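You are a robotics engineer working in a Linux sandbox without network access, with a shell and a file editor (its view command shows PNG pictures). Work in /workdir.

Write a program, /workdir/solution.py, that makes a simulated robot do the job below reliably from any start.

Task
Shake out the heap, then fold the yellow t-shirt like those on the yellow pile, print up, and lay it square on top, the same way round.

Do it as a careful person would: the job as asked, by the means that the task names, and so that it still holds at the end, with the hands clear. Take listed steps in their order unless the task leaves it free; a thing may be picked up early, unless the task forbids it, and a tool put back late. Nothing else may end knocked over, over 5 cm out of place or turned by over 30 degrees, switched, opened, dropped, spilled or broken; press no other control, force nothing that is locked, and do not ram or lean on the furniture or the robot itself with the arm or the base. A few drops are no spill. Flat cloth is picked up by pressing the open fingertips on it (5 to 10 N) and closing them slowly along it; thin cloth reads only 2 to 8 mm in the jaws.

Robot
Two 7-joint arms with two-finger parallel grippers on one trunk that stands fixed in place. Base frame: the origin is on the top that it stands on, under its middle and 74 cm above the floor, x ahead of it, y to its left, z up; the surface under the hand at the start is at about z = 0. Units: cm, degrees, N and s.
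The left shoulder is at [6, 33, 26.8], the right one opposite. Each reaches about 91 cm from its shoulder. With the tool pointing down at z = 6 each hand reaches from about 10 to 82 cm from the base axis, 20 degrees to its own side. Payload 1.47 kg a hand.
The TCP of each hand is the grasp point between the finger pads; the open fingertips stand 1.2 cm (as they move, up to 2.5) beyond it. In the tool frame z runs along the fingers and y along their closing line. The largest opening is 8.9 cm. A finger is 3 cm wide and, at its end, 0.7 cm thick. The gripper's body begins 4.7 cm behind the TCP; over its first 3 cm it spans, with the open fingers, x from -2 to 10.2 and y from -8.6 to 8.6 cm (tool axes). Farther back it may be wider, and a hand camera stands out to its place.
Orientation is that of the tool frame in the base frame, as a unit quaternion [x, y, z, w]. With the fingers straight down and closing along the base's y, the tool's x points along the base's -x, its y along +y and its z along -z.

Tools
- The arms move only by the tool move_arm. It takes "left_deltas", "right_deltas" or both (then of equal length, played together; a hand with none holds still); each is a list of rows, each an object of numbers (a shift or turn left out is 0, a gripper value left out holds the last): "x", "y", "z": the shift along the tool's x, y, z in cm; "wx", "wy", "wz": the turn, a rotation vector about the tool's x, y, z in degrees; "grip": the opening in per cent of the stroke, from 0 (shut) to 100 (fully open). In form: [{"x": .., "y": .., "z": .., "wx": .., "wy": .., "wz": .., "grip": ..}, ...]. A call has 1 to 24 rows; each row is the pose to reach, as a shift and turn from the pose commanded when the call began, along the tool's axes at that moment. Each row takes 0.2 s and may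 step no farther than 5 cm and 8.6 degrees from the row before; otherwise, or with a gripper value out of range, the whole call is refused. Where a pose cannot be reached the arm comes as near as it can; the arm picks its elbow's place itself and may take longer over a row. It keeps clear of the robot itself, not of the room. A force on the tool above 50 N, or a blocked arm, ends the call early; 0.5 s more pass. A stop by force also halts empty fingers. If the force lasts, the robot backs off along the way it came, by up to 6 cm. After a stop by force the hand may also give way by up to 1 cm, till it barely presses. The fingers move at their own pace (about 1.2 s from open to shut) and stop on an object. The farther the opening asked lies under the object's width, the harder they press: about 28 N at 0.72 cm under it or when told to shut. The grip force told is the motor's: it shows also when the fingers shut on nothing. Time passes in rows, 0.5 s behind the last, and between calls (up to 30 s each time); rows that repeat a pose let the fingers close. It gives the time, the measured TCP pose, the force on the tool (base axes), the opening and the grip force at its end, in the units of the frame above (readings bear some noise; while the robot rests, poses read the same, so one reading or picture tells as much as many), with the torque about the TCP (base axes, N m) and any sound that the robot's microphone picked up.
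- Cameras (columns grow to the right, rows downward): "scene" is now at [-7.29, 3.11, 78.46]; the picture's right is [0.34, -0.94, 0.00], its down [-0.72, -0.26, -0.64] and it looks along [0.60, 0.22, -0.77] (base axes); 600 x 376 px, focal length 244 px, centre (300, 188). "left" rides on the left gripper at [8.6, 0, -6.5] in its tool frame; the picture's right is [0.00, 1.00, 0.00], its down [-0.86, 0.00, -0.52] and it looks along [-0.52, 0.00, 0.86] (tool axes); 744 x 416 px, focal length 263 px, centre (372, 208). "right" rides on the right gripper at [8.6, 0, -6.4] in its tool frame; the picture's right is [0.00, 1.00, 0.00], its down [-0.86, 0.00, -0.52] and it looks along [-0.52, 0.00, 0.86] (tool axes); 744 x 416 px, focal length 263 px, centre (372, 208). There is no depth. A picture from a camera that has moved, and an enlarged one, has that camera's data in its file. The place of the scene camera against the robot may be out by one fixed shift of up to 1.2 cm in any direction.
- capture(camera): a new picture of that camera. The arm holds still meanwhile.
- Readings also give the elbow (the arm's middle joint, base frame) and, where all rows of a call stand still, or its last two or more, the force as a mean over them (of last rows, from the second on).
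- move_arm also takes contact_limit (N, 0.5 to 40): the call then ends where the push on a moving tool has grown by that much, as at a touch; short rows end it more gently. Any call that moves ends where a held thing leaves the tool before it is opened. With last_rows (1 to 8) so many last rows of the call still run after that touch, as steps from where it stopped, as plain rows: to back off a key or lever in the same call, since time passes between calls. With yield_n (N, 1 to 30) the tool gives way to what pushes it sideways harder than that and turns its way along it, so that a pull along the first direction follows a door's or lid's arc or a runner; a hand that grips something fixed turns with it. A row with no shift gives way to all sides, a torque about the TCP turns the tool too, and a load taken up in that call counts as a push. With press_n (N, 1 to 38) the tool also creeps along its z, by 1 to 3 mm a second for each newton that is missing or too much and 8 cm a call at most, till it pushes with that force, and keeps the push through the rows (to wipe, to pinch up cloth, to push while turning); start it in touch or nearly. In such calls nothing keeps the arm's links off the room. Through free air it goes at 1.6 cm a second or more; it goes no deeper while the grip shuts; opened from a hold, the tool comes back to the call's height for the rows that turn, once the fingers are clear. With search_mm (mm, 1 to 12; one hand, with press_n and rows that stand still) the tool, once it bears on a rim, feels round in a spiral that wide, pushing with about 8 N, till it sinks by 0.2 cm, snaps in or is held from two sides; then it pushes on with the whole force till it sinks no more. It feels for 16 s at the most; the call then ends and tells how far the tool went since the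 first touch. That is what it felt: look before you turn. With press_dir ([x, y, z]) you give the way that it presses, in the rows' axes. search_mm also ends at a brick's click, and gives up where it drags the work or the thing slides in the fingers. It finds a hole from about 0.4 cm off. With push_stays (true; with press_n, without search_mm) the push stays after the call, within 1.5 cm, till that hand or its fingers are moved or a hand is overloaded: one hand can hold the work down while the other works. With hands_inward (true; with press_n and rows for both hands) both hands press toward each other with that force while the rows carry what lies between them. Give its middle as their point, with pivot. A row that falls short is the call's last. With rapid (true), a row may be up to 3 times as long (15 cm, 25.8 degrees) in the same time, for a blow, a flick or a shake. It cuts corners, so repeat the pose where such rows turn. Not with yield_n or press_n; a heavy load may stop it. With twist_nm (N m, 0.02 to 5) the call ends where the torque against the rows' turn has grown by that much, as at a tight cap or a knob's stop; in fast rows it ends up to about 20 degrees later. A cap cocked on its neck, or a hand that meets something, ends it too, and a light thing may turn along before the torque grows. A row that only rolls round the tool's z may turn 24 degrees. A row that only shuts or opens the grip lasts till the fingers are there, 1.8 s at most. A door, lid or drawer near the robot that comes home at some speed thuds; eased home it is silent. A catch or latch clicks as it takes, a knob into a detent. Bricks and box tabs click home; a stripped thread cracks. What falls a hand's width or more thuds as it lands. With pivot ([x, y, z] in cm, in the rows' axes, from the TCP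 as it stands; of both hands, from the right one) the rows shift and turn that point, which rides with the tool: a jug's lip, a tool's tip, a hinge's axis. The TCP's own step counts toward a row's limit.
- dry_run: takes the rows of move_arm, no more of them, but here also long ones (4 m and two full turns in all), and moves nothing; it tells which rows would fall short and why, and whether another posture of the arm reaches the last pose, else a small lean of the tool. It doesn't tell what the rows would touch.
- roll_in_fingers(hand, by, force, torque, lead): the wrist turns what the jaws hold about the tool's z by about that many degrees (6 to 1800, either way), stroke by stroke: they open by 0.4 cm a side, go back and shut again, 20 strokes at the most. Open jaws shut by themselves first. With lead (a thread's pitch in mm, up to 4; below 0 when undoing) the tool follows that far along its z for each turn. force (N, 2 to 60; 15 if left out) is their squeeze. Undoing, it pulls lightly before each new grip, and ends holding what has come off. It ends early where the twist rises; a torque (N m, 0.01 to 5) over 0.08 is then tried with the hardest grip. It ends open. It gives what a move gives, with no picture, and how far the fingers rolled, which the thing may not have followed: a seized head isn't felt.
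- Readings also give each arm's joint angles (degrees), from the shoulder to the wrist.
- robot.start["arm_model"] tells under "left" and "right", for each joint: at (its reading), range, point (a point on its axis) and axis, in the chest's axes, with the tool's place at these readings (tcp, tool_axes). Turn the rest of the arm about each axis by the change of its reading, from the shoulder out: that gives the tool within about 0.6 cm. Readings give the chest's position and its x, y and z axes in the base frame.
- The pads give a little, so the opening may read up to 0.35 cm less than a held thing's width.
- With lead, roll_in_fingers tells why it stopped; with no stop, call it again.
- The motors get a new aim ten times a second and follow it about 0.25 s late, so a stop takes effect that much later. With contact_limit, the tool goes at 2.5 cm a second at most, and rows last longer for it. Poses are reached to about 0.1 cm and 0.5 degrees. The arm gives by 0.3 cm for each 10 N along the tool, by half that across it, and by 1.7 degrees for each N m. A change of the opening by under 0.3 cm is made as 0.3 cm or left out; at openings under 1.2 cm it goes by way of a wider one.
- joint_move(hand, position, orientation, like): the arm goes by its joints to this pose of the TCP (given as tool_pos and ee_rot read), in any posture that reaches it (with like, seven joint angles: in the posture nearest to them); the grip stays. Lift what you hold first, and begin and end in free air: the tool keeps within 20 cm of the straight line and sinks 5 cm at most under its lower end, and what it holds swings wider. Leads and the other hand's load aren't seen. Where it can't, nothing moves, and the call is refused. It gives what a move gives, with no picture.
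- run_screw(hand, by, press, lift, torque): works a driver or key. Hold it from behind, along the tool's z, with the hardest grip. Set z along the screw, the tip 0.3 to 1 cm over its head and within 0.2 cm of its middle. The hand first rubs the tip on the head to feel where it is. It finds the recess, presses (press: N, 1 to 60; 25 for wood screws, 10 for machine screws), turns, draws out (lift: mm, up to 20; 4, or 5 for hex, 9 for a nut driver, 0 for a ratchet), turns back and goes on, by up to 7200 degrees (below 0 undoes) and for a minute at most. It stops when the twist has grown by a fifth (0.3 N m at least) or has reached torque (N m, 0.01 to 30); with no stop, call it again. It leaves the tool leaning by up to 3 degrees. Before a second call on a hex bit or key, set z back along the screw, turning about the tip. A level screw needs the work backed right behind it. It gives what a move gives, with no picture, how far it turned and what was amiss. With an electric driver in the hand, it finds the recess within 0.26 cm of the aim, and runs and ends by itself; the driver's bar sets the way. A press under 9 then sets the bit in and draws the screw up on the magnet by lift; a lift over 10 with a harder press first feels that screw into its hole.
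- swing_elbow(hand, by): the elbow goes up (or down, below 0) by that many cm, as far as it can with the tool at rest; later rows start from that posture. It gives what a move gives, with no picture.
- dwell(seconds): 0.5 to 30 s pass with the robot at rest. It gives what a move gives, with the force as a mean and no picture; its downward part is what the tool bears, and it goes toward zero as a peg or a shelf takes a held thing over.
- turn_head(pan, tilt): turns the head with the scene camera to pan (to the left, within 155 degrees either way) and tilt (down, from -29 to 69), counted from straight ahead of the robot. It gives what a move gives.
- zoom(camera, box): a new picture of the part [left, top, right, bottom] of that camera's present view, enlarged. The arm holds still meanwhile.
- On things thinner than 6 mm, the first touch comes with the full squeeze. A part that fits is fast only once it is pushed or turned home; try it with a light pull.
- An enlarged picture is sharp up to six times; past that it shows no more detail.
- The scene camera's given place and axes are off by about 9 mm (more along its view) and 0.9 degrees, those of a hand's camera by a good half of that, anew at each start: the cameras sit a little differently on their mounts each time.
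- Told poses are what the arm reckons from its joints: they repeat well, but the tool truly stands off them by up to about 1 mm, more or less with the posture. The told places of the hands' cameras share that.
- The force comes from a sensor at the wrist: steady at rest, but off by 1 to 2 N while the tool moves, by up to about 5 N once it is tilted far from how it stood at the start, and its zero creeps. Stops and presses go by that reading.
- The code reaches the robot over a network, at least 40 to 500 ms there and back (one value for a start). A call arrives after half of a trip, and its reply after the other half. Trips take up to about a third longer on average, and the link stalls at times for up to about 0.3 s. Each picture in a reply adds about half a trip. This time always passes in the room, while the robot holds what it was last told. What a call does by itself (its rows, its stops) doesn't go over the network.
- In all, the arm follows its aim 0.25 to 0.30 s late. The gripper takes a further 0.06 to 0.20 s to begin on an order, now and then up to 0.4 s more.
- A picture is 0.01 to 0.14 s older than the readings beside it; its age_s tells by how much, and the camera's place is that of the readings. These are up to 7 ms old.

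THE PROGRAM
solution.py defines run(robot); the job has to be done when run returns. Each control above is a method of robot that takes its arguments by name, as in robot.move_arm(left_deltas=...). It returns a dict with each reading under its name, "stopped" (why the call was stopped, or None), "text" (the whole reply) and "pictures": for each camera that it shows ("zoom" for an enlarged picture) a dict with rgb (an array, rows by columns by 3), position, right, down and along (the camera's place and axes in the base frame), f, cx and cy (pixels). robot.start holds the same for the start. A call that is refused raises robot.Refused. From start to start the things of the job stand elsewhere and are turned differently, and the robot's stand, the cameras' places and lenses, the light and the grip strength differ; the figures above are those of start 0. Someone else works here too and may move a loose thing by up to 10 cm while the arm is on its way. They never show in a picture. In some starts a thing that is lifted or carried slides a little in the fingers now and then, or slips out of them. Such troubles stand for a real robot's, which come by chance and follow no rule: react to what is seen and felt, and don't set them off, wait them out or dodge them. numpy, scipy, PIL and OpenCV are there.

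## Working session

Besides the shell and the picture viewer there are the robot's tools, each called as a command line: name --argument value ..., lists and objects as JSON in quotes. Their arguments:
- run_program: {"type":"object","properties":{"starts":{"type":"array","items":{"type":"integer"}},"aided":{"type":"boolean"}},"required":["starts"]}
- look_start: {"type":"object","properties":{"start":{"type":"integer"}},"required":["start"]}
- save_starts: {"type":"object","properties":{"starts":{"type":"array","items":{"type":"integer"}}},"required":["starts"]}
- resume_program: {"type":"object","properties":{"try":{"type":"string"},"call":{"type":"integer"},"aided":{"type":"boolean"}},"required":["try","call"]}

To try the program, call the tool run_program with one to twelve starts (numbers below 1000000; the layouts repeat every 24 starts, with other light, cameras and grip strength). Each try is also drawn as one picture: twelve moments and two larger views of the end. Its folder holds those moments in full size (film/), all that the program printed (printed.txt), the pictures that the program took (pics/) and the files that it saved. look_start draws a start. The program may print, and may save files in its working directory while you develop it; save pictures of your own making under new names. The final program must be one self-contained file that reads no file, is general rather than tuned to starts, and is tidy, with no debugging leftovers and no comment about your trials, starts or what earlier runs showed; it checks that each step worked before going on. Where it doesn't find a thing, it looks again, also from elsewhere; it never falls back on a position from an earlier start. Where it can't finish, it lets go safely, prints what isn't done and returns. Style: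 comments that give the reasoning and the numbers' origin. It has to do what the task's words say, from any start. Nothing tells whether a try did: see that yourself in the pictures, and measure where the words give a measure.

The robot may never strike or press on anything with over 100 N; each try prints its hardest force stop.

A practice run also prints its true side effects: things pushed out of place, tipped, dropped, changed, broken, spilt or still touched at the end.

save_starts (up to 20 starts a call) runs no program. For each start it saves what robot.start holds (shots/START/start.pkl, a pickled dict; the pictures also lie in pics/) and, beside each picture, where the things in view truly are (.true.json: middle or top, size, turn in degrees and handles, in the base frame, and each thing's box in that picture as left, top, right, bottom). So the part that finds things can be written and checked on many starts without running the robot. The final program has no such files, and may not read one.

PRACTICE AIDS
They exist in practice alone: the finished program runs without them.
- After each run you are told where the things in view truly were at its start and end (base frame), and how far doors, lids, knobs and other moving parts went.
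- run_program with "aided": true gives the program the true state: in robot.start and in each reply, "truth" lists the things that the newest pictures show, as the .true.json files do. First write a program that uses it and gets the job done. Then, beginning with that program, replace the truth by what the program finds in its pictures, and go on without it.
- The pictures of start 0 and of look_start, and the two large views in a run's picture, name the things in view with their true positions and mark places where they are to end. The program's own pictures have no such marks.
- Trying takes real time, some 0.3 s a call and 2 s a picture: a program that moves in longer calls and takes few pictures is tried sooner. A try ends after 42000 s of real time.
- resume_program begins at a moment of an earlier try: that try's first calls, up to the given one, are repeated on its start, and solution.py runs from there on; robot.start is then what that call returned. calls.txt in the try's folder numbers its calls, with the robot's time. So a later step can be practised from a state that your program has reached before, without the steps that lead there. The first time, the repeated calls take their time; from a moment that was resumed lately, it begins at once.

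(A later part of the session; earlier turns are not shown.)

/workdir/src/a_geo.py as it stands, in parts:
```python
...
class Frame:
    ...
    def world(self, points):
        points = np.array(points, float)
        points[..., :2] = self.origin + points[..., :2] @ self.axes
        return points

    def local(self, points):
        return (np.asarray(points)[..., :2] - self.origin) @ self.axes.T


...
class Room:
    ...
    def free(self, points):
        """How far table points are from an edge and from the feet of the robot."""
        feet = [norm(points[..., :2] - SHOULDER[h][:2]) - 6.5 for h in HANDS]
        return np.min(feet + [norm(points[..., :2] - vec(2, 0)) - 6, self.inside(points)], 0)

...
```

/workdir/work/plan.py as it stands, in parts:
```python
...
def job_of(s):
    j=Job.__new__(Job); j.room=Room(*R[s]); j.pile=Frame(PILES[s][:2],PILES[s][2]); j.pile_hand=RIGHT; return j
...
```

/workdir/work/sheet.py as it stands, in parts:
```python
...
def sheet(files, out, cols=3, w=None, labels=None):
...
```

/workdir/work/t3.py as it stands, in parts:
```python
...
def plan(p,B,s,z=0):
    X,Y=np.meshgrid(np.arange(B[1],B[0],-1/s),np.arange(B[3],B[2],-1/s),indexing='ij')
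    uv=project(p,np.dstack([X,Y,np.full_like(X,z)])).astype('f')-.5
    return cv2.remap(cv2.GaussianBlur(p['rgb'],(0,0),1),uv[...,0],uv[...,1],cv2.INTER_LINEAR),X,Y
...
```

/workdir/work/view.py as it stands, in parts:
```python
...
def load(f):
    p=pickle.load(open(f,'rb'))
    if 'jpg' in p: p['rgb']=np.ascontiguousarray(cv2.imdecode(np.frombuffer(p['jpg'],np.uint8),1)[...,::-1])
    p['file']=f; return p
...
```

```bash
cd /workdir && cat src/y_log.py src/z15.py; cat work/t19.py; cat work/build.sh
```

```text
# ================================================================ trial harness (not part of the final program)
import pickle, time, traceback, json
HEAPS = [(51.2,29.5),(43.6,-3.6),(51.6,27.2),(43.6,5.2),(48.1,-4.7),(45.8,15.9),(46.5,0.1),(47.3,28.1),(47.4,11.3),(48.8,0.5),(46.3,-3.6),(52.1,34.9),
         (44.3,8.7),(37.4,29.2),(47.9,12.3),(43.1,-6.6),(38.4,22.8),(41.3,20.7),(47.0,16.0),(45.9,18.8),(39.7,24.8),(44.4,-4.0),(47.5,19.0),(37.8,2.5)]
class T:
    truth = {}; n = 0; k = 0; t0 = time.time(); tag = ''; job = None
def log(*a):
    with open('log.txt', 'a') as f: print(*[np.round(x, 1).tolist() if isinstance(x, (np.ndarray, float, np.floating)) else x for x in a], file=f)
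def note_truth(r):
    by = {}
    for t in r.get('truth') or []: by.setdefault(t['name'], []).append(t)
    T.truth.update(by); return by
def shirt_truth(): return T.truth['yellow t-shirt'][0]
_call = Arms.call
def call(self, control, **a):
    try: r = _call(self, control, **a)
    except Exception as e:
        log('REFUSED', control, repr(e)[:300]); raise
    T.n += 1; by = note_truth(r); L = self.last
    if control in ('capture', 'zoom'):
        name = a['camera'] if control == 'capture' else 'zoom'
        p = dict(r['pictures'][name]); T.k += 1
        p['jpg'] = cv2.imencode('.jpg', p.pop('rgb')[..., ::-1], [1, 96, cv2.IMWRITE_JPEG_SAMPLING_FACTOR, cv2.IMWRITE_JPEG_SAMPLING_FACTOR_444])[1].tobytes()
        p.update(truth=by, call=T.n, reading={k: v for k, v in L.items() if k not in ('pictures', 'text', 'truth', 'arm_model')})
        pickle.dump(p, open(f'p{T.k:03d}_{T.tag}_{name}.pkl', 'wb'))
        t = by.get('yellow t-shirt')
        log(f'[{T.n}] pic {T.k} {name}', *( ['TRUE', t[0].get('own_corners'), t[0].get('neck'), str(t[0].get('lies_open')), t[0].get('top_z')] if t else []))
    elif control != 'dry_run':
        out = [f"[{T.n} t={L['clock']} r={time.time()-T.t0:.0f}] {control[:4]}", {k: (np.round(v).astype(int).tolist() if k == 'like' else v) for k, v in a.items() if 'deltas' not in k and k not in ('position', 'orientation', 'hand')} or '']
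        for h in HANDS:
            if h + '_deltas' in a or a.get('hand') == h:
                p = self.pose(h); e = links(h, elbow_up(h, p))[0][3]
                out += [h[0].upper(), len(a.get(h + '_deltas', [])), p, 'w', L[h + '_gripper_width'], 'F', L[h + '_force'], 'el', int(norm(self.reading(h, 'elbow') - e)), 'c', float(self.room.clearance(h, p, self.joints(h))), 'j', np.round(self.reading(h, 'joint angles')).astype(int)]
        log(*out, 'STOPPED ' + str(r['stopped']) if r.get('stopped') else '')
    return r
Arms.call = call
def traced(cls, name, show=None):
    f = getattr(cls, name)
    def g(self, *a, **k):
        old, T.tag = T.tag, (name if name not in ('look', 'take', 'correction', 'look_down', 'measure_packet', 'trail', 'spread', 'fold_once') else T.tag + '-' + name[:4]); log('>>', name); t = time.process_time()
        try: r = f(self, *a, **k)
        except Trouble as e:
            log('<< TROUBLE', name, e); raise
        finally: T.tag = old
        if show: log('<<', name, *show(r), 'cpu', time.process_time() - t)
        return r
    setattr(cls, name, g)
def layout_of(robot):
    note_truth(robot.start)
    if 'yellow t-shirt' in T.truth: c = shirt_truth()['centre'][:2]
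    else: c = None
    return None if c is None else int(np.argmin(norm(np.array(HEAPS) - c)))
_need = need
def need(c):
    if c < 2: log('   need', float(c))
    T.needs.append(round(float(c), 1)); _need(c)
T.needs = []
_realign = realign
def realign(patch, picture, point, near):
    r = _realign(patch, picture, point, near); log('   realign', point, r[0], round(float(r[1]), 3)); return r
def peek(self, tag):
    old, T.tag = T.tag, tag
    try:
        h = RIGHT; p = self.arms.pose(h)
        self.picture(h)
        pic = self.scene(float(np.clip(np.round(heading(p[:2]) / 20) * 20, -150, 150)) if tag != 'lifted' else 0, 58)
        c = project(pic, p[:3] - (0, 0, 0 if tag == 'laid' else 10))
        box = np.clip(np.r_[c - (110, 70), c + (110, 70)], 0, (600, 376, 600, 376)).astype(int)
        if box[2] - box[0] > 30 and box[3] - box[1] > 30: self.arms.call('zoom', camera='scene', box=box.tolist())
    finally: T.tag = old
Job.peek = peek
for n in ('survey', 'look', 'take', 'shake_out', 'trail', 'spread', 'fold_once', 'fold_side', 'fold_across', 'stack', 'recover', 'look_down', 'by_hem', 'by_sleeves', 'by_diagonal', 'fetch', 'set_down'): traced(Job, n)
traced(Job, 'best_carry', lambda r: [r[LEFT][[0, -1]], r[RIGHT][[0, -1]]])
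traced(Job, 'measure_packet', lambda p: [p.origin, float(p.angle), p.width, p.length, round(p.fill, 3), 'print', p.local(np.median(p.patch.printed(), 0))])
traced(Arms, 'joint_plan', lambda r: [float(r[0]), len(r[1])])
_foldable = Job.foldable
def foldable(self, s):
    r = _foldable(self, s)
    if s.misfit < 0.95 or r: log('   FACE', s.origin, float(s.angle), 'mis', round(s.misfit, 2), 'open', s.open_sides, 'neck', s.neck, 'gap', s.gaps.max(), s.flaw, r, *[np.array([s.patch.rim_from(s, vec(0, y), vec(k, 0))[0] for y in (3, 12, 21, 30, 38)]) for k in (-1, 1)])
    return r
Job.foldable = foldable
_further, _shake_out, _recover = Job.open_further, Job.shake_out, Job.recover
def open_further(self, *a):
    if self.arms.last['clock'] > 305: raise RuntimeError('too long')
    return _further(self, *a)
def shake_out(self, *a):
    if self.arms.last['clock'] > 235: raise RuntimeError('too long')
    return _shake_out(self, *a)
def recover(self):
    T.fails = getattr(T, 'fails', 0) + 1
    if T.fails > 4: raise RuntimeError('too many troubles')
    _recover(self)
Job.open_further, Job.shake_out, Job.recover = open_further, shake_out, recover
def result(job, tag):
    T.tag = tag; near = job.look_down(RIGHT, job.pile.origin, 5.5, 38); job.peek(tag)
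    t, p = shirt_truth(), max(T.truth['folded yellow t-shirt'], key=lambda t: t['centre'][2]); f = Frame(p['centre'][:2], p['yaw'] + 90)
    log('RESULT', tag, 'corners', f.local(np.array(t['corners'])), 'own', f.local(np.array(t['own_corners'])), 'neck', f.local(np.array(t['neck'])), 'top', t['top_z'], 'open', t['lies_open'], 'pile err', f.local(job.pile.origin), float(wrap(job.pile.angle - f.angle)))
    print(tag, 'top', t['top_z'])
    return near
def smooth(job, y, force, wide):
    arms, h, pile = job.arms, RIGHT, job.pile; T.tag = 'smooth'
    ways = ways_to_work(job.room, h, pile.world([(0, y, PILE_TOP + TIP + 1), (0, y, PILE_TOP + TIP + 1)]), pile.angle + 90, 15)
    best = np.argmax(merit(ways.rooms) - ways.costs); need(ways.rooms[best]); p = ways.paths[best, 0]
    arms.travel({h: raised(p, 8)}); arms.follow({h: [raised(p, 3), raised(p, 0.6)]}, 2.5, grips={h: 50})
    for _ in range(3):
        arms.call('move_arm', press_n=force, right_deltas=[{}] * 3)
        if arms.reading(h, 'force')[2] > force / 2: break
    arms.call('move_arm', press_n=force, right_deltas=[{'z': 0.015 * (wide - 50) * t * t, 'grip': 50 + (wide - 50) * t} for t in (0.25, 0.5, 0.75, 1.0, 1.0)])
    job.peek('smoothing'); arms.let_go([h], wide)
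VARIANTS = {  # layout: settings
    0:  dict(direct=True, bite_opening=45, overhang=2.0, sweep=1.5),
    2:  dict(direct=True, bite_opening=70, overhang=2.0, sweep=1.5),
    7:  dict(direct=True, bite_opening=100, overhang=2.0, sweep=1.5, roll=30),
    6:  dict(direct=True, bite_opening=45, overhang=5.0, sweep=0.0, roll=30),
    9:  dict(direct=True, bite_opening=70, overhang=0.0, sweep=2.2, lay_step=4.5),
    14: dict(direct=True, bite_opening=100, overhang=5.0, sweep=1.5),
    11: dict(bite_opening=45, overhang=2.0, sweep=1.5, half_stretch=0.0),
    16: dict(bite_opening=35, overhang=5.0, sweep=0.0, half_stretch=0.0),
    19: dict(bite_opening=65, overhang=5.0, sweep=1.5),
    10: dict(bite_opening=45, overhang=2.0, sweep=2.2, roll=30),
    21: dict(bite_opening=35, overhang=2.0, sweep=1.5, lay_step=4.5),
    23: dict(bite_opening=65, overhang=5.0, sweep=0.0, roll=30, half_stretch=0.0),
}
def run(robot):
    s = layout_of(robot)
    for k, v in VARIANTS.get(s, {}).items(): setattr(Style, k, v)
    log('layout', s, VARIANTS.get(s)); T.job = job = Job(robot)
    _survey = job.survey
    def survey():
        _survey(); log('room', job.room.angle, job.room.low, job.room.high); log('pile truth', T.truth.get('folded yellow t-shirt'))
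        log('places', [(round(float(w), 1), int(f.angle), f.world((0, 21)).round().tolist()) for w, f in job.flat_places])
    job.survey = survey
    try:
        job.work(); log('DONE', job.done); result(job, 'end')
        if job.arms.last['clock'] < 385:
            smooth(job, 7.0, (3, 5)[s % 2], (80, 95)[s % 3 > 0]); result(job, 'end2')
        if job.arms.last['clock'] < 330:
            job.arms.park(); job.fetch(job.look()); T.tag = 'fetched'; job.look()
    except Exception as e:
        log(traceback.format_exc()); print('failed:', repr(e)[:100])
        try: T.tag = 'fail'; job.scene(0, 58)
        except Exception: pass
    print(*job.done); log('NEEDS', sorted(T.needs)[:6])
"""pictures of one start from the first fold on; args: run start [regex]"""
exec(open('/workdir/work/view.py').read())
r=int(sys.argv[1]); ims=[];L=[]; pat=sys.argv[2]
for s in sys.argv[3:]:
    d=f'/workdir/runs/{r:03d}_start{s}'
    for f in sorted(glob.glob(d+'/p*.pkl')):
        if re.search(pat,os.path.basename(f)):
            p=load(f); ims.append(cv2.resize(bgr(p),(int(os.environ.get('W',480)),int(int(os.environ.get('W',480))*0.625)),interpolation=cv2.INTER_AREA)); L.append(f'{s}:{p["call"]} '+os.path.basename(f)[5:-4])
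print(len(ims)); sheet(ims,'work/a.png',int(os.environ.get('N',4)),None,L)
#!/bin/bash
# usage: build.sh [extra files...]
cd /workdir; cat src/a_geo.py src/b_see.py src/b_see2.py src/c_arm.py src/d_job.py "$@" > solution.py; python3 -m py_compile solution.py
```

```bash
cd /workdir && ls runs/015_start11 | head -80; W=480 N=4 python3 work/t19.py 15 'lifted_zoom|over_zoom|laid_zoom|_end-look_right' 11 19 23 2
```

```text
calls.txt
film
film.png
log.txt
p001_survey_left.pkl
p002_survey_right.pkl
p003_survey_scene.pkl
p004_survey_scene.pkl
p005_survey_scene.pkl
p006_survey-meas-look_right.pkl
p007_-look_scene.pkl
p008_-look_zoom.pkl
p009_shake_out-look_left.pkl
p010_shake_out-trai-take_left.pkl
p011_shake_out-trai-look_scene.pkl
p012_shake_out-trai-look_zoom.pkl
p013_shake_out-trai-take_right.pkl
p014_shake_out-trai-look_scene.pkl
p015_shake_out-trai-look_zoom.pkl
p016_shake_out-take_left.pkl
p017_-look_scene.pkl
p018_-look_zoom.pkl
p019_by_sleeves-take_left.pkl
p020_by_sleeves-take_right.pkl
p021_-look_scene.pkl
p022_-look_zoom.pkl
p023_by_hem-take_left.pkl
p024_by_hem-take_right.pkl
p025_-look_scene.pkl
p026_-look_zoom.pkl
p027_fold_side-fold-take_left.pkl
p028_fold_side-fold-take_right.pkl
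p029_-look_scene.pkl
p030_-look_zoom.pkl
p031_fold_side-fold-take_left.pkl
p032_fold_side-fold-take_right.pkl
p033_-look_scene.pkl
p034_-look_zoom.pkl
p035_-meas-look_right.pkl
p036_fold_across-fold-take_left.pkl
p037_fold_across-fold-take_right.pkl
p038_fold_across-meas-look_right.pkl
p039_stack-take_right.pkl
p040_lifted_right.pkl
p041_lifted_scene.pkl
p042_lifted_zoom.pkl
p043_over_right.pkl
p044_over_scene.pkl
p045_over_zoom.pkl
p046_laid_right.pkl
p047_laid_scene.pkl
p048_laid_zoom.pkl
p049_end-look_right.pkl
p050_end_right.pkl
p051_end_scene.pkl
p052_end_zoom.pkl
p053_smoothing_right.pkl
p054_smoothing_scene.pkl
p055_smoothing_zoom.pkl
p056_end2-look_right.pkl
p057_end2_right.pkl
p058_end2_scene.pkl
p059_end2_zoom.pkl
p060_end2-look_scene.pkl
p061_end2-look_scene.pkl
p062_end2-look_scene.pkl
p063_end2-look_scene.pkl
p064_end2-look_scene.pkl
p065_end2-look_scene.pkl
p066_end2-look_scene.pkl
p067_fetched-look_scene.pkl
p068_fetched-look_zoom.pkl
pics
printed.txt
solution.py
16
```

View /workdir/work/a.png

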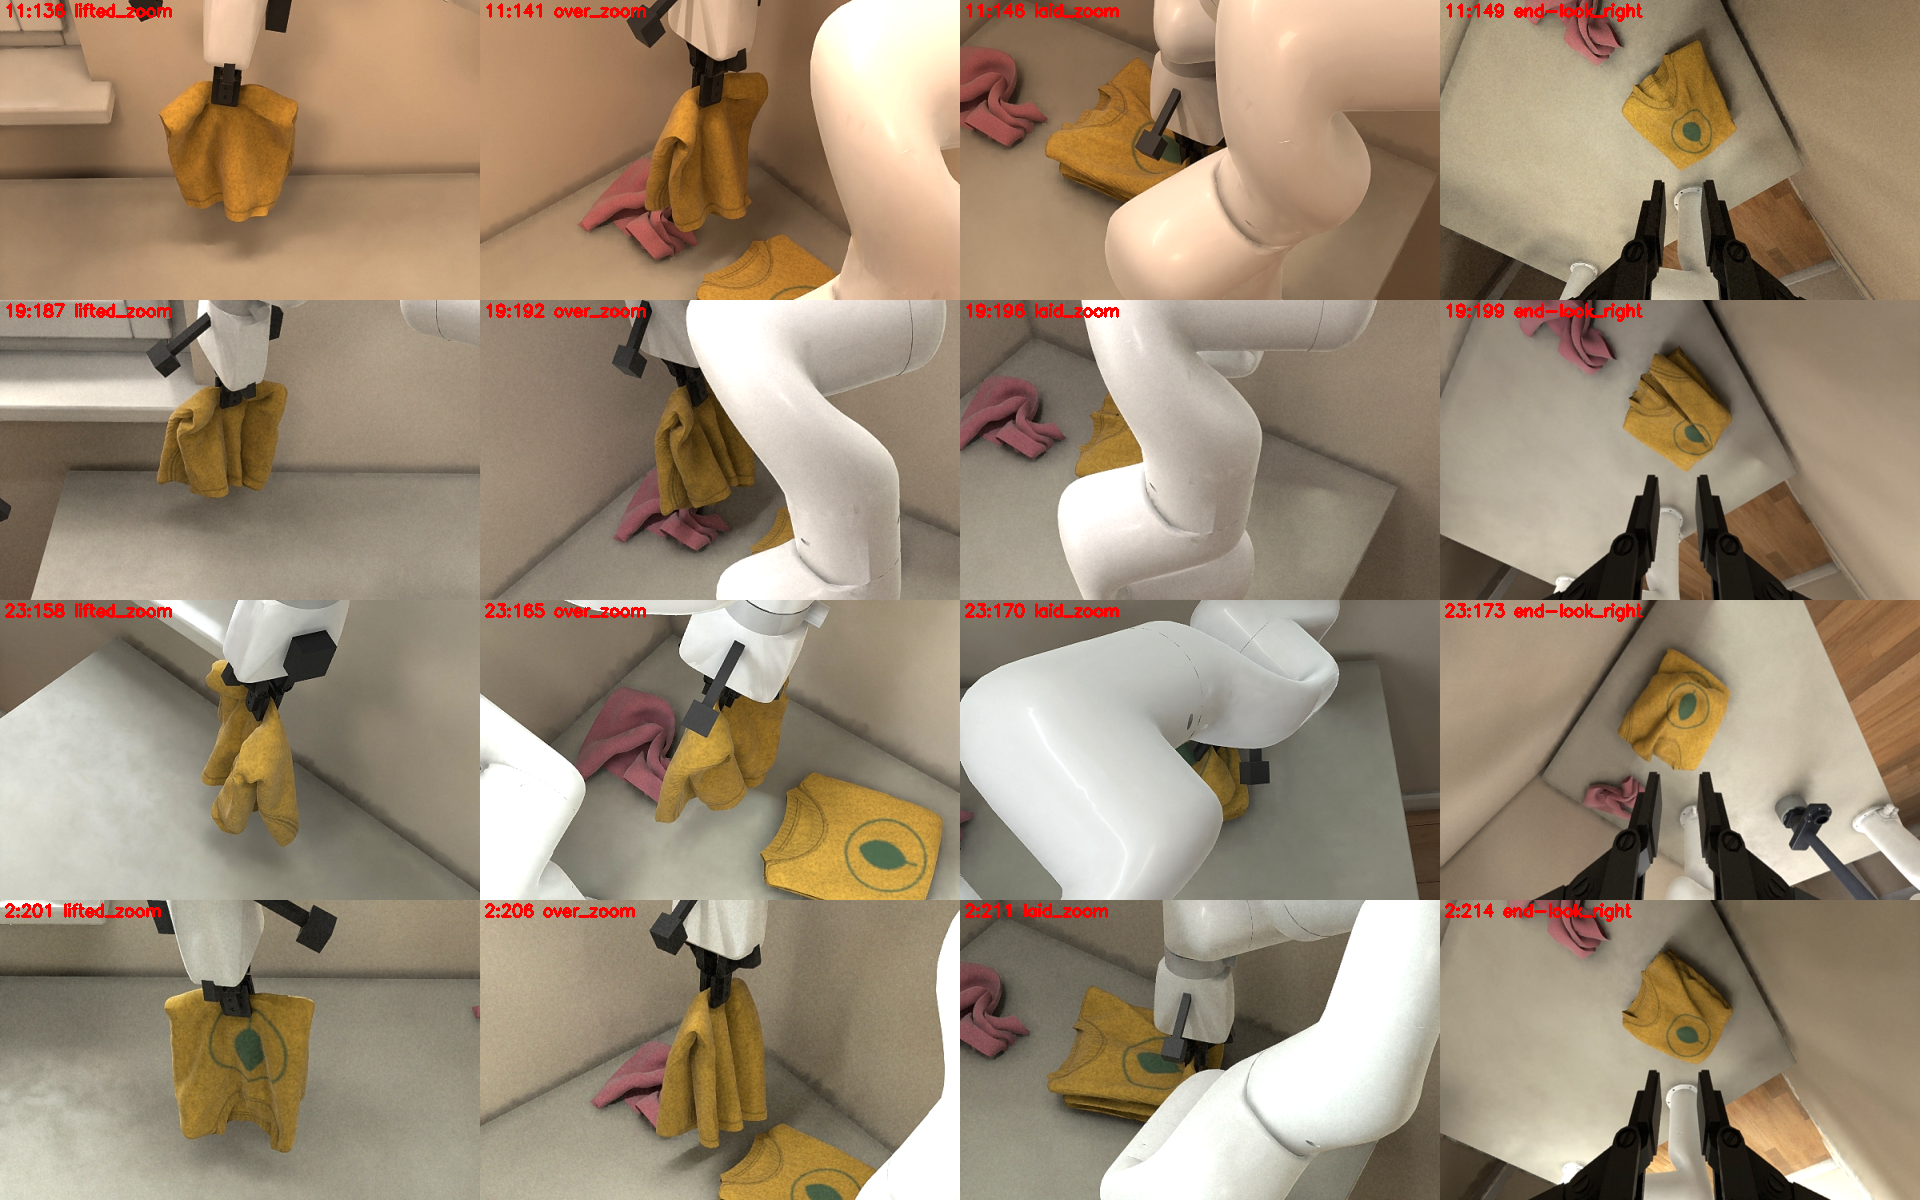

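```bash
cd /workdir && cat work/plan.py; cat src/a_geo.py; ls shots/0 shots/0/pics; cat shots/0/pics/*scene.true.json | head -c 1800
```

```text
import sys,time
exec(open('/workdir/work/view.py').read()); exec(open('/workdir/src/d_job.py').read())
src=open('/workdir/work/mock.py').read(); exec(src[src.index('PILES={'):src.index('def al(')])
if not os.path.exists('work/rooms24.pkl'):
    R={}
    for s in range(24):
        m=find_room(list(pickle.load(open(f'shots/{s}/start.pkl','rb'))['pictures'].values())); R[s]=(m.angle,m.low,m.high)
    pickle.dump(R,open('work/rooms24.pkl','wb'))
R=pickle.load(open('work/rooms24.pkl','rb'))
def job_of(s):
    j=Job.__new__(Job); j.room=Room(*R[s]); j.pile=Frame(PILES[s][:2],PILES[s][2]); j.pile_hand=RIGHT; return j
def parts(room,hand,poses,joints):
    balls,(places,frames)=balls_of(hand,joints),links(hand,joints)
    tcp=places[...,6,:]+HAND_LENGTH*frames[...,6,:,2]
    own=np.where(LINK==6,post_gap(balls,SHOULDER[hand],6,33),99)-RADII
    mast=np.minimum(post_gap(balls,vec(0,0),2.5,90),post_gap(balls,vec(3,0),4.5,10))-RADII
    wall=room.gaps(balls)-RADII
    stops=np.minimum(joints-JOINT_RANGE[0],JOINT_RANGE[1]-joints)
    return f'own {own.min():.1f}(b{own.argmin()}) mast {mast.min():.1f} wall {wall.min():.1f}(b{wall.argmin()}) stop {stops.min():.0f}(j{stops.argmin()+1}) j6 {joints[5]:.0f} miss {norm(tcp-poses[:3]):.1f} q {np.round(joints).astype(int).tolist()}'
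class FakeArms(Arms):
    def __init__(s,room): s.room=room; s.q={h:elbow_up(h,s.rest_pose(h)) for h in HANDS}
    def joints(s,h): return s.q[h]
def places(s,j):
    f=f'/tmp/places{s}.pkl'
    if not os.path.exists(f):
        P=j.pile.world(lattice(np.arange(-9,10,3),np.arange(-11,12,3)).reshape(-1,2))
        pickle.dump([(w,fr.origin,fr.angle) for w,fr in Layout(j.room,np.r_[P,[PINK.get(s,(-2,-62))]]).flat_places()],open(f,'wb'))
    return [(w,Frame(o,a)) for w,o,a in pickle.load(open(f,'rb'))]
from collections import namedtuple
from itertools import permutations, product

import cv2
import numpy as np
from scipy import ndimage
from scipy.spatial.distance import cdist
from scipy.spatial.transform import Rotation

LEFT, RIGHT = "left", "right"
HANDS = (LEFT, RIGHT)
OTHER = {LEFT: RIGHT, RIGHT: LEFT}
SIDE = {LEFT: 1, RIGHT: -1}
SHOULDER = {LEFT: np.array([6.0, 33.0, 26.8]), RIGHT: np.array([6.0, -33.0, 26.8])}
UP = np.array([0.0, 0.0, 1.0])


class Trouble(Exception):
    """A step did not work; the text says what was seen or felt."""


# ------------------------------------------------------------------ geometry

def vec(*values):
    return np.array(values, float)


def norm(v):
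    return np.linalg.norm(v, axis=-1)


def unit(v):
    v = np.asarray(v, float)
    return v / np.maximum(norm(v), 1e-9)[..., None]


def wrap(angle, half=180.0):
    return (angle + half) % (2 * half) - half


def heading(v):
    return np.degrees(np.arctan2(v[..., 1], v[..., 0]))


def along(angle):
    return np.stack([np.cos(np.radians(angle)), np.sin(np.radians(angle))], -1)


def lattice(first, second):
    return np.stack(np.meshgrid(first, second, indexing="ij"), -1).astype(float)


def at_height(points, z):
    points = np.asarray(points, float)[..., :2]
    return np.concatenate([points, np.broadcast_to(z, points.shape[:-1])[..., None]], -1)


def subdivide(path, parts):
    """Cuts each leg of a path (its last axis but one) into equal parts."""
    t = np.arange(parts)[:, None] / parts
    legs = path[..., :-1, None, :] * (1 - t) + path[..., 1:, None, :] * t
    return np.concatenate([legs.reshape(path.shape[:-2] + (-1, path.shape[-1])), path[..., -1:, :]], -2)


class Frame:
    """A place on the table. Local points are (across, ahead), with an optional height."""

    def __init__(self, origin, angle):
        self.origin, self.angle = np.asarray(origin, float), angle
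        self.axes = np.array([along(angle - 90), along(angle)])

    def world(self, points):
        points = np.array(points, float)
        points[..., :2] = self.origin + points[..., :2] @ self.axes
        return points

    def local(self, points):
        return (np.asarray(points)[..., :2] - self.origin) @ self.axes.T


def bearing(hand, point):
    """The heading from the shoulder. It runs on through the inner side and past the back,
    as the arm goes there between the mast and its own base, away from the walls."""
    inward = -60 * SIDE[hand]
    return inward + wrap(heading(np.asarray(point)[..., :2] - SHOULDER[hand][:2]) - inward)


# A pose is [x, y, z, yaw, lean_x, lean_y]: yaw is the heading of the tool's x (the
# camera's side), lean is the way and the angle by which the fingers leave the vertical.
# Yaw is kept within 180 degrees of the hand's bearing from its shoulder, so that a
# straight blend of two poses never winds the last joint through its stop.

def pose(hand, xy, z, yaw=None, lean=(0.0, 0.0)):
    out = bearing(hand, xy)
    return np.r_[xy[:2], z, out if yaw is None else out + wrap(yaw - out), lean]


def raised(poses, dz):
    return poses + vec(0, 0, dz, 0, 0, 0)


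def shifted(poses, shift):
    return poses + np.r_[shift, 0, 0, 0, 0]


def tool_axes(poses):
    poses = np.asarray(poses)
    tilt = np.stack([poses[..., 5], -poses[..., 4], 0 * poses[..., 4]], -1).reshape(-1, 3)
    c, s = along(poses[..., 3]).reshape(-1, 2).T
    upright = np.array([[c, s, 0 * c], [s, -c, 0 * c], [0 * c, 0 * c, 0 * c - 1]]).transpose(2, 0, 1)
    return (Rotation.from_rotvec(tilt, degrees=True).as_matrix() @ upright).reshape(poses.shape[:-1] + (3, 3))


def pose_of(hand, position, axes, last_joint):
    lean = unit(axes[..., :2, 2]) * np.degrees(np.arccos(np.clip(-axes[..., 2:, 2], -1, 1)))
    x = Rotation.from_rotvec(at_height(lean[..., ::-1] * (-1, 1), 0.0), degrees=True).apply(axes[..., 0].copy())
    about = bearing(hand, position) - last_joint
    return np.concatenate([position, (about + wrap(heading(x) - about))[..., None], lean], -1)


# From arm_model, with the arm straight up: the step to each joint from the one before. The joints
# turn about z and y by turns, and the left arm's readings count the z turns the other way.
JOINT_STEPS = np.array([(0, 0, 0), (0, 0, 0), (0, 0, 0), (5.25, 0, 29.3), (-7.75, 0, 0), (0, 0, 34.3), (-7.6, 0, 0)])
JOINT_RANGE = np.array([(-175, -116, -175, -3, -175, -95, -175), (175, 118, 175, 181, 175, 178, 175)])
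JOINT_SENSE = {LEFT: vec(-1, 1, -1, 1, -1, 1, -1), RIGHT: np.ones(7)}
HAND_LENGTH, WRIST_STEP, WRIST_REACH = 24.6, 7.6, (13.5, 64.0)
# Arm and hand as balls: link, middle in that link's axes, radius. The arm's were laid over its
# pictures; the hand's follow its description, with the jaws half open and the camera at -x.
BALLS = np.array([
    (1, 0, 7, 0, 6), (1, 0, 6, 12, 4.5), (2, 3, 6, 22, 5), (3, 0, 0, 0, 5.5), (3, 0, -6.5, 0, 5.5),
    (3, -7.75, -8.5, 7, 5), (3, -7.75, 0, 8, 5.3), (3, -7.75, 0, 18, 5.2), (4, 0, -8, 27.5, 3.8),
    (4, 0, -6.5, 34.3, 4.6), (5, 0, 0, 0, 4.8), (6, 0, 0, -4.5, 4.5), (6, 0, 0, 6, 5),
    (6, 0, 2, 14.6, 4), (6, 0, -2, 14.6, 4), (6, 0, 4.2, 19.1, 2.4), (6, 0, -4.2, 19.1, 2.4), (6, 0, 2, 25.4, 1.5),
    (6, 0, -2, 25.4, 1.5), (6, -8.6, 0, 17.6, 2.4), (6, -5.5, 0, 12.6, 2.2), (6, 5.5, 0, 11.6, 2.6)])
LINK, RADII = BALLS[:, 0].astype(int), BALLS[:, 4]


def links(hand, joints):
    """The places and axes of the seven links."""
    place, axes = SHOULDER[hand], np.eye(3)
    places, frames = [], []
    for k, step in enumerate(JOINT_STEPS):
        c, s = np.moveaxis(along(joints[..., k]), -1, 0)
        a, b = (2, 0) if k % 2 else (0, 1)
        turn = np.zeros(c.shape + (3, 3)) + np.eye(3)
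        turn[..., a, a], turn[..., a, b], turn[..., b, a], turn[..., b, b] = c, -s, s, c
        place, axes = place + axes @ step, axes @ turn
        places.append(np.broadcast_to(place, c.shape + (3,)))
        frames.append(axes)
    return np.stack(places, -2), np.stack(frames, -3)


def tcp_of(hand, joints):
    places, frames = links(hand, joints)
    return places[..., 6, :] + HAND_LENGTH * frames[..., 6, :, 2]


def poses_of(hand, joints):
    axes = links(hand, joints)[1][..., 6, :, :] * (-1, -1, 1)
    return pose_of(hand, tcp_of(hand, joints), axes, joints[..., 6])


def approach(hand, joints, poses, times, moving=np.ones(7)):
    """Steps the joints toward the poses by the least motion, which is how the robot does it."""
    goal = tool_axes(poses) * (-1, -1, 1)
    for _ in range(times):
        places, frames = links(hand, joints)
        pivots = np.where(np.arange(7)[:, None] % 2, frames[..., 1], frames[..., 2])
        tcp = places[..., 6, :] + HAND_LENGTH * pivots[..., 6, :]
        rates = np.concatenate([np.cross(pivots, tcp[..., None, :] - places) / 100, pivots], -1) * moving[:, None]
        miss = np.concatenate([(poses[..., :3] - tcp) / 100, np.cross(frames[..., 6, :, :], goal, axis=-2).sum(-1) / 2], -1)
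        step = rates @ np.linalg.solve(np.swapaxes(rates, -1, -2) @ rates + 1e-4 * np.eye(6), miss[..., None])
        step = np.degrees(step[..., 0])
        joints = joints + step / np.maximum(abs(step).max(-1, keepdims=True) / 35, 1)
    return joints


def elbow_up(hand, poses):
    """The joints that give these poses with the elbow as high as the first joint's stop allows."""
    out = bearing(hand, poses)
    guess = np.stack(np.broadcast_arrays(out, 0, 0, 110, 0, 70, out - poses[..., 3]), -1)
    joints = approach(hand, guess, poses, 6, vec(1, 1, 0, 1, 1, 1, 1))
    excess = joints[..., :1] - np.clip(joints[..., :1], -156, 156)
    if excess.any():
        joints = approach(hand, joints + excess * vec(-1, 0, 1, 0, 0, 0, 0), poses, 3, vec(0, 1, 1, 1, 1, 1, 1))
    return joints


def joints_along(hand, paths, joints=None):
    """The joints at each pose of the paths, setting out from given ones or with the elbow up."""
    joints = elbow_up(hand, paths[..., 0, :]) if joints is None else np.broadcast_to(joints, paths.shape[:-2] + (7,))
    found = []
    for poses in np.moveaxis(paths, -2, 0):
        joints = approach(hand, joints, poses, 2)
        found.append(joints)
    return np.stack(found, -2)


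def balls_of(hand, joints):
    places, frames = links(hand, joints)
    return places[..., LINK, :] + np.einsum("...bij,bj->...bi", frames[..., LINK, :, :], BALLS[:, 1:4])


def within_reach(hand, poses):
    """Leans the tool from or toward the shoulder as little as brings the wrist into reach."""
    leans = np.array(sorted(range(-20, 51, 5), key=abs), float)
    tries = np.repeat(poses[..., None, :], len(leans), -2)
    tries[..., 4:] += along(bearing(hand, poses))[..., None, :] * leans[:, None]
    lean = np.radians(norm(tries[..., 4:]))[..., None]
    fingers = np.concatenate([unit(tries[..., 4:]) * np.sin(lean), -np.cos(lean)], -1)
    flange = tries[..., :3] - HAND_LENGTH * fingers
    side = at_height(along(bearing(hand, flange) + 90), 0.0)
    span = norm(flange - WRIST_STEP * unit(np.cross(fingers, side)) - SHOULDER[hand])
    # A wrist right over the shoulder would spin the first joint, so 10 cm are kept from there.
    margin = np.min([span - WRIST_REACH[0], WRIST_REACH[1] - span, norm(flange[..., :2] - SHOULDER[hand][:2]) - 10], 0)
    first = np.argmax(np.minimum(margin, 3), -1)
    return np.take_along_axis(tries, first[..., None, None], -2)[..., 0, :]


def gaps_between(left_joints, right_joints):
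    """The least gap between the arms, for each pairing of a left path with a right one."""
    a = np.moveaxis(balls_of(LEFT, left_joints), 1, 0).astype(np.float32)
    b = np.moveaxis(balls_of(RIGHT, right_joints), 1, 0).astype(np.float32)
    a, b = a.reshape(len(a), -1, 3), b.reshape(len(b), -1, 3)
    squares = (a * a).sum(-1)[:, :, None] + (b * b).sum(-1)[:, None] - 2 * a @ b.transpose(0, 2, 1)
    nearest = np.sqrt(np.maximum(squares.min(0), 0)).reshape(len(left_joints), len(RADII), len(right_joints), -1)
    return (nearest - RADII[:, None, None] - RADII).min((1, 3))


def post_gap(points, centre, radius, top):
    aside, above = norm(points[..., :2] - centre[:2]) - radius, points[..., 2] - top
    return np.hypot(np.maximum(aside, 0), np.maximum(above, 0)) + np.minimum(np.maximum(aside, above), 0)


class Room:
    """The table top as a rectangle: u runs to the long wall, v along it to the open end."""

    # Triangulated in the pictures: the walls stand 1 cm behind the top, and the window sill
    # juts 5 cm over it, 15 to 19 cm up, along the last 31 cm before the open end.
    WALL_GAP, SILL_DEPTH, SILL_LENGTH, SILL_Z = 1.0, 5.0, 31.0, (15.0, 19.0)

    def __init__(self, angle, low, high):
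        self.angle, self.low, self.high = angle, vec(*low), vec(*high)
        self.doubt = 1.0  # how much nearer than measured the walls may be
        self.axes = np.array([along(angle), along(angle + 90)])

    def inside(self, points):
        """How far points are from the nearest edge of the top (negative: beyond it)."""
        uv = np.asarray(points)[..., :2] @ self.axes.T
        return np.minimum(uv - self.low, self.high - uv).min(-1)

    def free(self, points):
        """How far table points are from an edge and from the feet of the robot."""
        feet = [norm(points[..., :2] - SHOULDER[h][:2]) - 6.5 for h in HANDS]
        return np.min(feet + [norm(points[..., :2] - vec(2, 0)) - 6, self.inside(points)], 0)

    def gaps(self, points):
        """How far points are from the walls and the sill."""
        u, v = np.moveaxis(points[..., :2] @ self.axes.T, -1, 0)
        z = points[..., 2]
        sill = norm(np.maximum(np.stack([self.high[0] - self.SILL_DEPTH - u, self.high[1] - self.SILL_LENGTH - v,
                                         np.maximum(self.SILL_Z[0] - z, z - self.SILL_Z[1])], -1), 0))
        return np.min([self.high[0] + self.WALL_GAP - u, v - self.low[1] + self.WALL_GAP, sill + self.WALL_GAP], 0) - self.doubt

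    def clearance(self, hand, poses, joints, load=()):
        """The least room that hand and arm have, the ends of reach and of the joints included.
        A load is a set of balls (across the jaws, depth under the TCP, radius)."""
        balls, (places, frames) = balls_of(hand, joints), links(hand, joints)
        tcp = places[..., 6, :] + HAND_LENGTH * frames[..., 6, :, 2]
        radii = RADII
        for across, depth, radius in load:
            ball = tcp + across * frames[..., 6, :, 0] - depth * UP
            balls, radii = np.concatenate([balls, ball[..., None, :]], -2), np.r_[radii, radius]
        own = np.where(np.r_[LINK == 6, np.ones(len(load))], post_gap(balls, SHOULDER[hand], 6, 33), 99)
        robot = np.min([own, post_gap(balls, SHOULDER[OTHER[hand]], 8, 36),
                        post_gap(balls, vec(0, 0), 2.5, 90), post_gap(balls, vec(3, 0), 4.5, 10)], 0) - radii
        stops = np.minimum(joints - JOINT_RANGE[0], JOINT_RANGE[1] - joints).min(-1)
        # With the wrist straight two joints line up, and the arm may wind itself round them.
        guarded = np.min([robot[..., :len(RADII)].min(-1), WRIST_REACH[1] - norm(places[..., 5, :] - SHOULDER[hand]),
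                          8 - 4 * norm(tcp - poses[..., :3]), stops / 3 - 1, joints[..., 5] / 3 - 1], 0)
        # The robot itself keeps within these bounds, so a near miss counts for less than at a wall.
        return np.min([(self.gaps(balls) - radii).min(-1), robot[..., len(RADII):].min(-1, initial=99),
                       np.maximum(guarded, guarded / 4)], 0)

    def clearance_at(self, hand, poses):
        return self.clearance(hand, poses, elbow_up(hand, poses))
shots/0:
pics
start.pkl

shots/0/pics:
000_left.json
000_left.png
000_left.true.json
000_right.json
000_right.png
000_right.true.json
000_scene.json
000_scene.png
000_scene.true.json
{"time_s": 0.0, "things": [{"name": "yellow t-shirt", "centre": [51.2, 29.5, 2.2], "corners": [[41.3, 37.8, 0.5], [41.8, 23.3, 1.5], [55.5, 21.0, 1.7], [59.6, 36.8, 1.1]], "top_z": 6.5, "own_corners": [[47.6, 25.3, 0.3], [51.3, 30.2, 0.2], [56.8, 25.3, 0.1], [42.4, 38.1, 0.2]], "lies_open": 0.22, "neck": [53.9, 34.7, 0.2], "box": [262, 165, 315, 207]}]}
```

```bash
cd /workdir && cat > work/t40.py <<'E'
exec(open('/workdir/work/plan.py').read())
import json
T={}
for f in glob.glob('runs/01[0145]_start*/p0*.pkl'):
    s=int(re.search(r'start(\d+)',f).group(1))%24
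    if 'survey' not in f and s in T and len(T[s])>=3: continue
    try: p=pickle.load(open(f,'rb'))
    except Exception: continue
    for k,v in (p.get('truth') or {}).items(): T.setdefault(s,{}).setdefault(k,v)
for s in range(28):
    for f in glob.glob(f'shots/{s}/pics/*.true.json'):
        for t in json.load(open(f))['things']: T.setdefault(s%24,{}).setdefault(t['name'],[t])
pickle.dump(T,open('work/truth24.pkl','wb'))
ims=[];L=[]
for s in range(24):
    j=job_of(s); im=np.full((330,320,3),255,np.uint8); K=2.0
    px=lambda p: tuple(np.round([160-np.asarray(p)[1]*K,200-np.asarray(p)[0]*K]).astype(int).tolist())
    r=j.room; c=[np.array([u,v])@r.axes for u,v in ((r.low[0],r.low[1]),(r.high[0],r.low[1]),(r.high[0],r.high[1]),(r.low[0],r.high[1]))]
    cv2.polylines(im,[np.array([px(p) for p in c])],True,(0,0,0),1)
    for p,rad in (((6,33),6),((6,-33),6),((0,0),4.5)): cv2.circle(im,px(p),int(rad*K),(90,90,90),-1)
    cv2.fillPoly(im,[np.array([px(j.pile.world(p)) for p in ((-9.5,-11.5),(9.5,-11.5),(9.5,11.5),(-9.5,11.5))])],(0,200,255)); cv2.circle(im,px(j.pile.world((0,9))),4,(0,0,0),-1)
    pk=T[s].get('pink cloth')
    if pk and 'corners' in pk[0]:
        cv2.fillPoly(im,[np.array([px(p[:2]) for p in pk[0]['corners']])],(150,120,255))
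    d=[y for y in np.arange(11.5,80,1) if r.free(j.pile.world(np.array([(x,y) for x in (-9,0,9)]))).min()<0]
    print(s,'pile',j.pile.origin.round(),round(j.pile.angle),'lane',d[0]-11.5 if d else 99,'pink',j.pile.local(np.array(pk[0]['corners'])).round().tolist() if pk else None, pk[0].get('top_z') if pk else None)
    ims.append(im);L.append(str(s))
sheet(ims,'work/a.png',6,None,L)
E
python3 work/t40.py; python3 -c "import numba" ; python3 -c "import torch"; python3 -c "import mujoco"; python3 -c "import matplotlib"; nproc
```

```text
0 pile [ 34. -38.] 1 lane 29.0 pink [[-1.0, 32.0], [3.0, 17.0], [17.0, 27.0], [16.0, 37.0]] 4.6
1 pile [-31. -39.] -59 lane 29.0 pink None None
2 pile [ 30. -48.] 10 lane 30.0 pink [[-5.0, 38.0], [-3.0, 22.0], [12.0, 30.0], [13.0, 40.0]] 4.6
3 pile [-27. -44.] -26 lane 29.0 pink None None
4 pile [-19. -39.] -44 lane 29.0 pink [[-4.0, 32.0], [0.0, 17.0], [14.0, 27.0], [13.0, 37.0]] 4.6
5 pile [ 33. -60.] 16 lane 28.0 pink [[-4.0, 36.0], [-4.0, 20.0], [12.0, 26.0], [14.0, 36.0]] 4.6
6 pile [-30. -41.] -58 lane 32.0 pink None None
7 pile [ 22. -55.] 0 lane 33.0 pink [[-14.0, 39.0], [-9.0, 24.0], [5.0, 34.0], [4.0, 44.0]] 4.6
8 pile [-20. -39.] -30 lane 30.0 pink None None
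9 pile [-24. -37.] -49 lane 32.0 pink [[-15.0, 36.0], [-9.0, 21.0], [4.0, 32.0], [2.0, 42.0]] 4.6
10 pile [-21. -39.] -47 lane 27.0 pink [[-7.0, 33.0], [-2.0, 18.0], [11.0, 29.0], [10.0, 39.0]] 4.6
11 pile [ 32. -48.] 5 lane 31.0 pink [[-9.0, 35.0], [-6.0, 20.0], [9.0, 29.0], [9.0, 39.0]] 4.6
12 pile [-24. -37.] -37 lane 33.0 pink None None
13 pile [ 19. -55.] -10 lane 27.0 pink [[-19.0, 29.0], [-12.0, 15.0], [-1.0, 28.0], [-3.0, 37.0]] 4.6
14 pile [-24. -34.] -46 lane 36.0 pink [[-16.0, 39.0], [-11.0, 24.0], [2.0, 34.0], [1.0, 44.0]] 4.6
15 pile [-28. -41.] -76 lane 10.0 pink None None
16 pile [ 11. -57.] -5 lane 37.0 pink [[-19.0, 38.0], [-13.0, 24.0], [-0.0, 35.0], [-2.0, 45.0]] 4.6
17 pile [ 14. -61.] -14 lane 25.0 pink [[-25.0, 37.0], [-17.0, 23.0], [-6.0, 37.0], [-9.0, 46.0]] 4.6
18 pile [ 26. -60.] 3 lane 35.0 pink [[-11.0, 41.0], [-8.0, 25.0], [7.0, 35.0], [6.0, 45.0]] 4.6
19 pile [ 30. -60.] 10 lane 33.0 pink [[-7.0, 38.0], [-5.0, 22.0], [10.0, 30.0], [11.0, 40.0]] 4.6
20 pile [ 24. -58.] 0 lane 34.0 pink None None
21 pile [-27. -44.] -46 lane 30.0 pink [[-15.0, 34.0], [-10.0, 19.0], [4.0, 29.0], [3.0, 39.0]] 4.6
22 pile [ 32. -59.] -24 lane 15.0 pink [[-25.0, 26.0], [-15.0, 14.0], [-6.0, 29.0], [-11.0, 38.0]] 4.6
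23 pile [-32. -40.] -30 lane 37.0 pink [[-4.0, 43.0], [-3.0, 27.0], [13.0, 33.0], [15.0, 43.0]] 4.6
2Traceback (most recent call last):
  File "<string>", line 1, in <module>
    import numba
ModuleNotFoundError: No module named 'numba'
Traceback (most recent call last):
  File "<string>", line 1, in <module>
    import torch
ModuleNotFoundError: No module named 'torch'
Traceback (most recent call last):
  File "<string>", line 1, in <module>
    import matplotlib
ModuleNotFoundError: No module named 'matplotlib'
```

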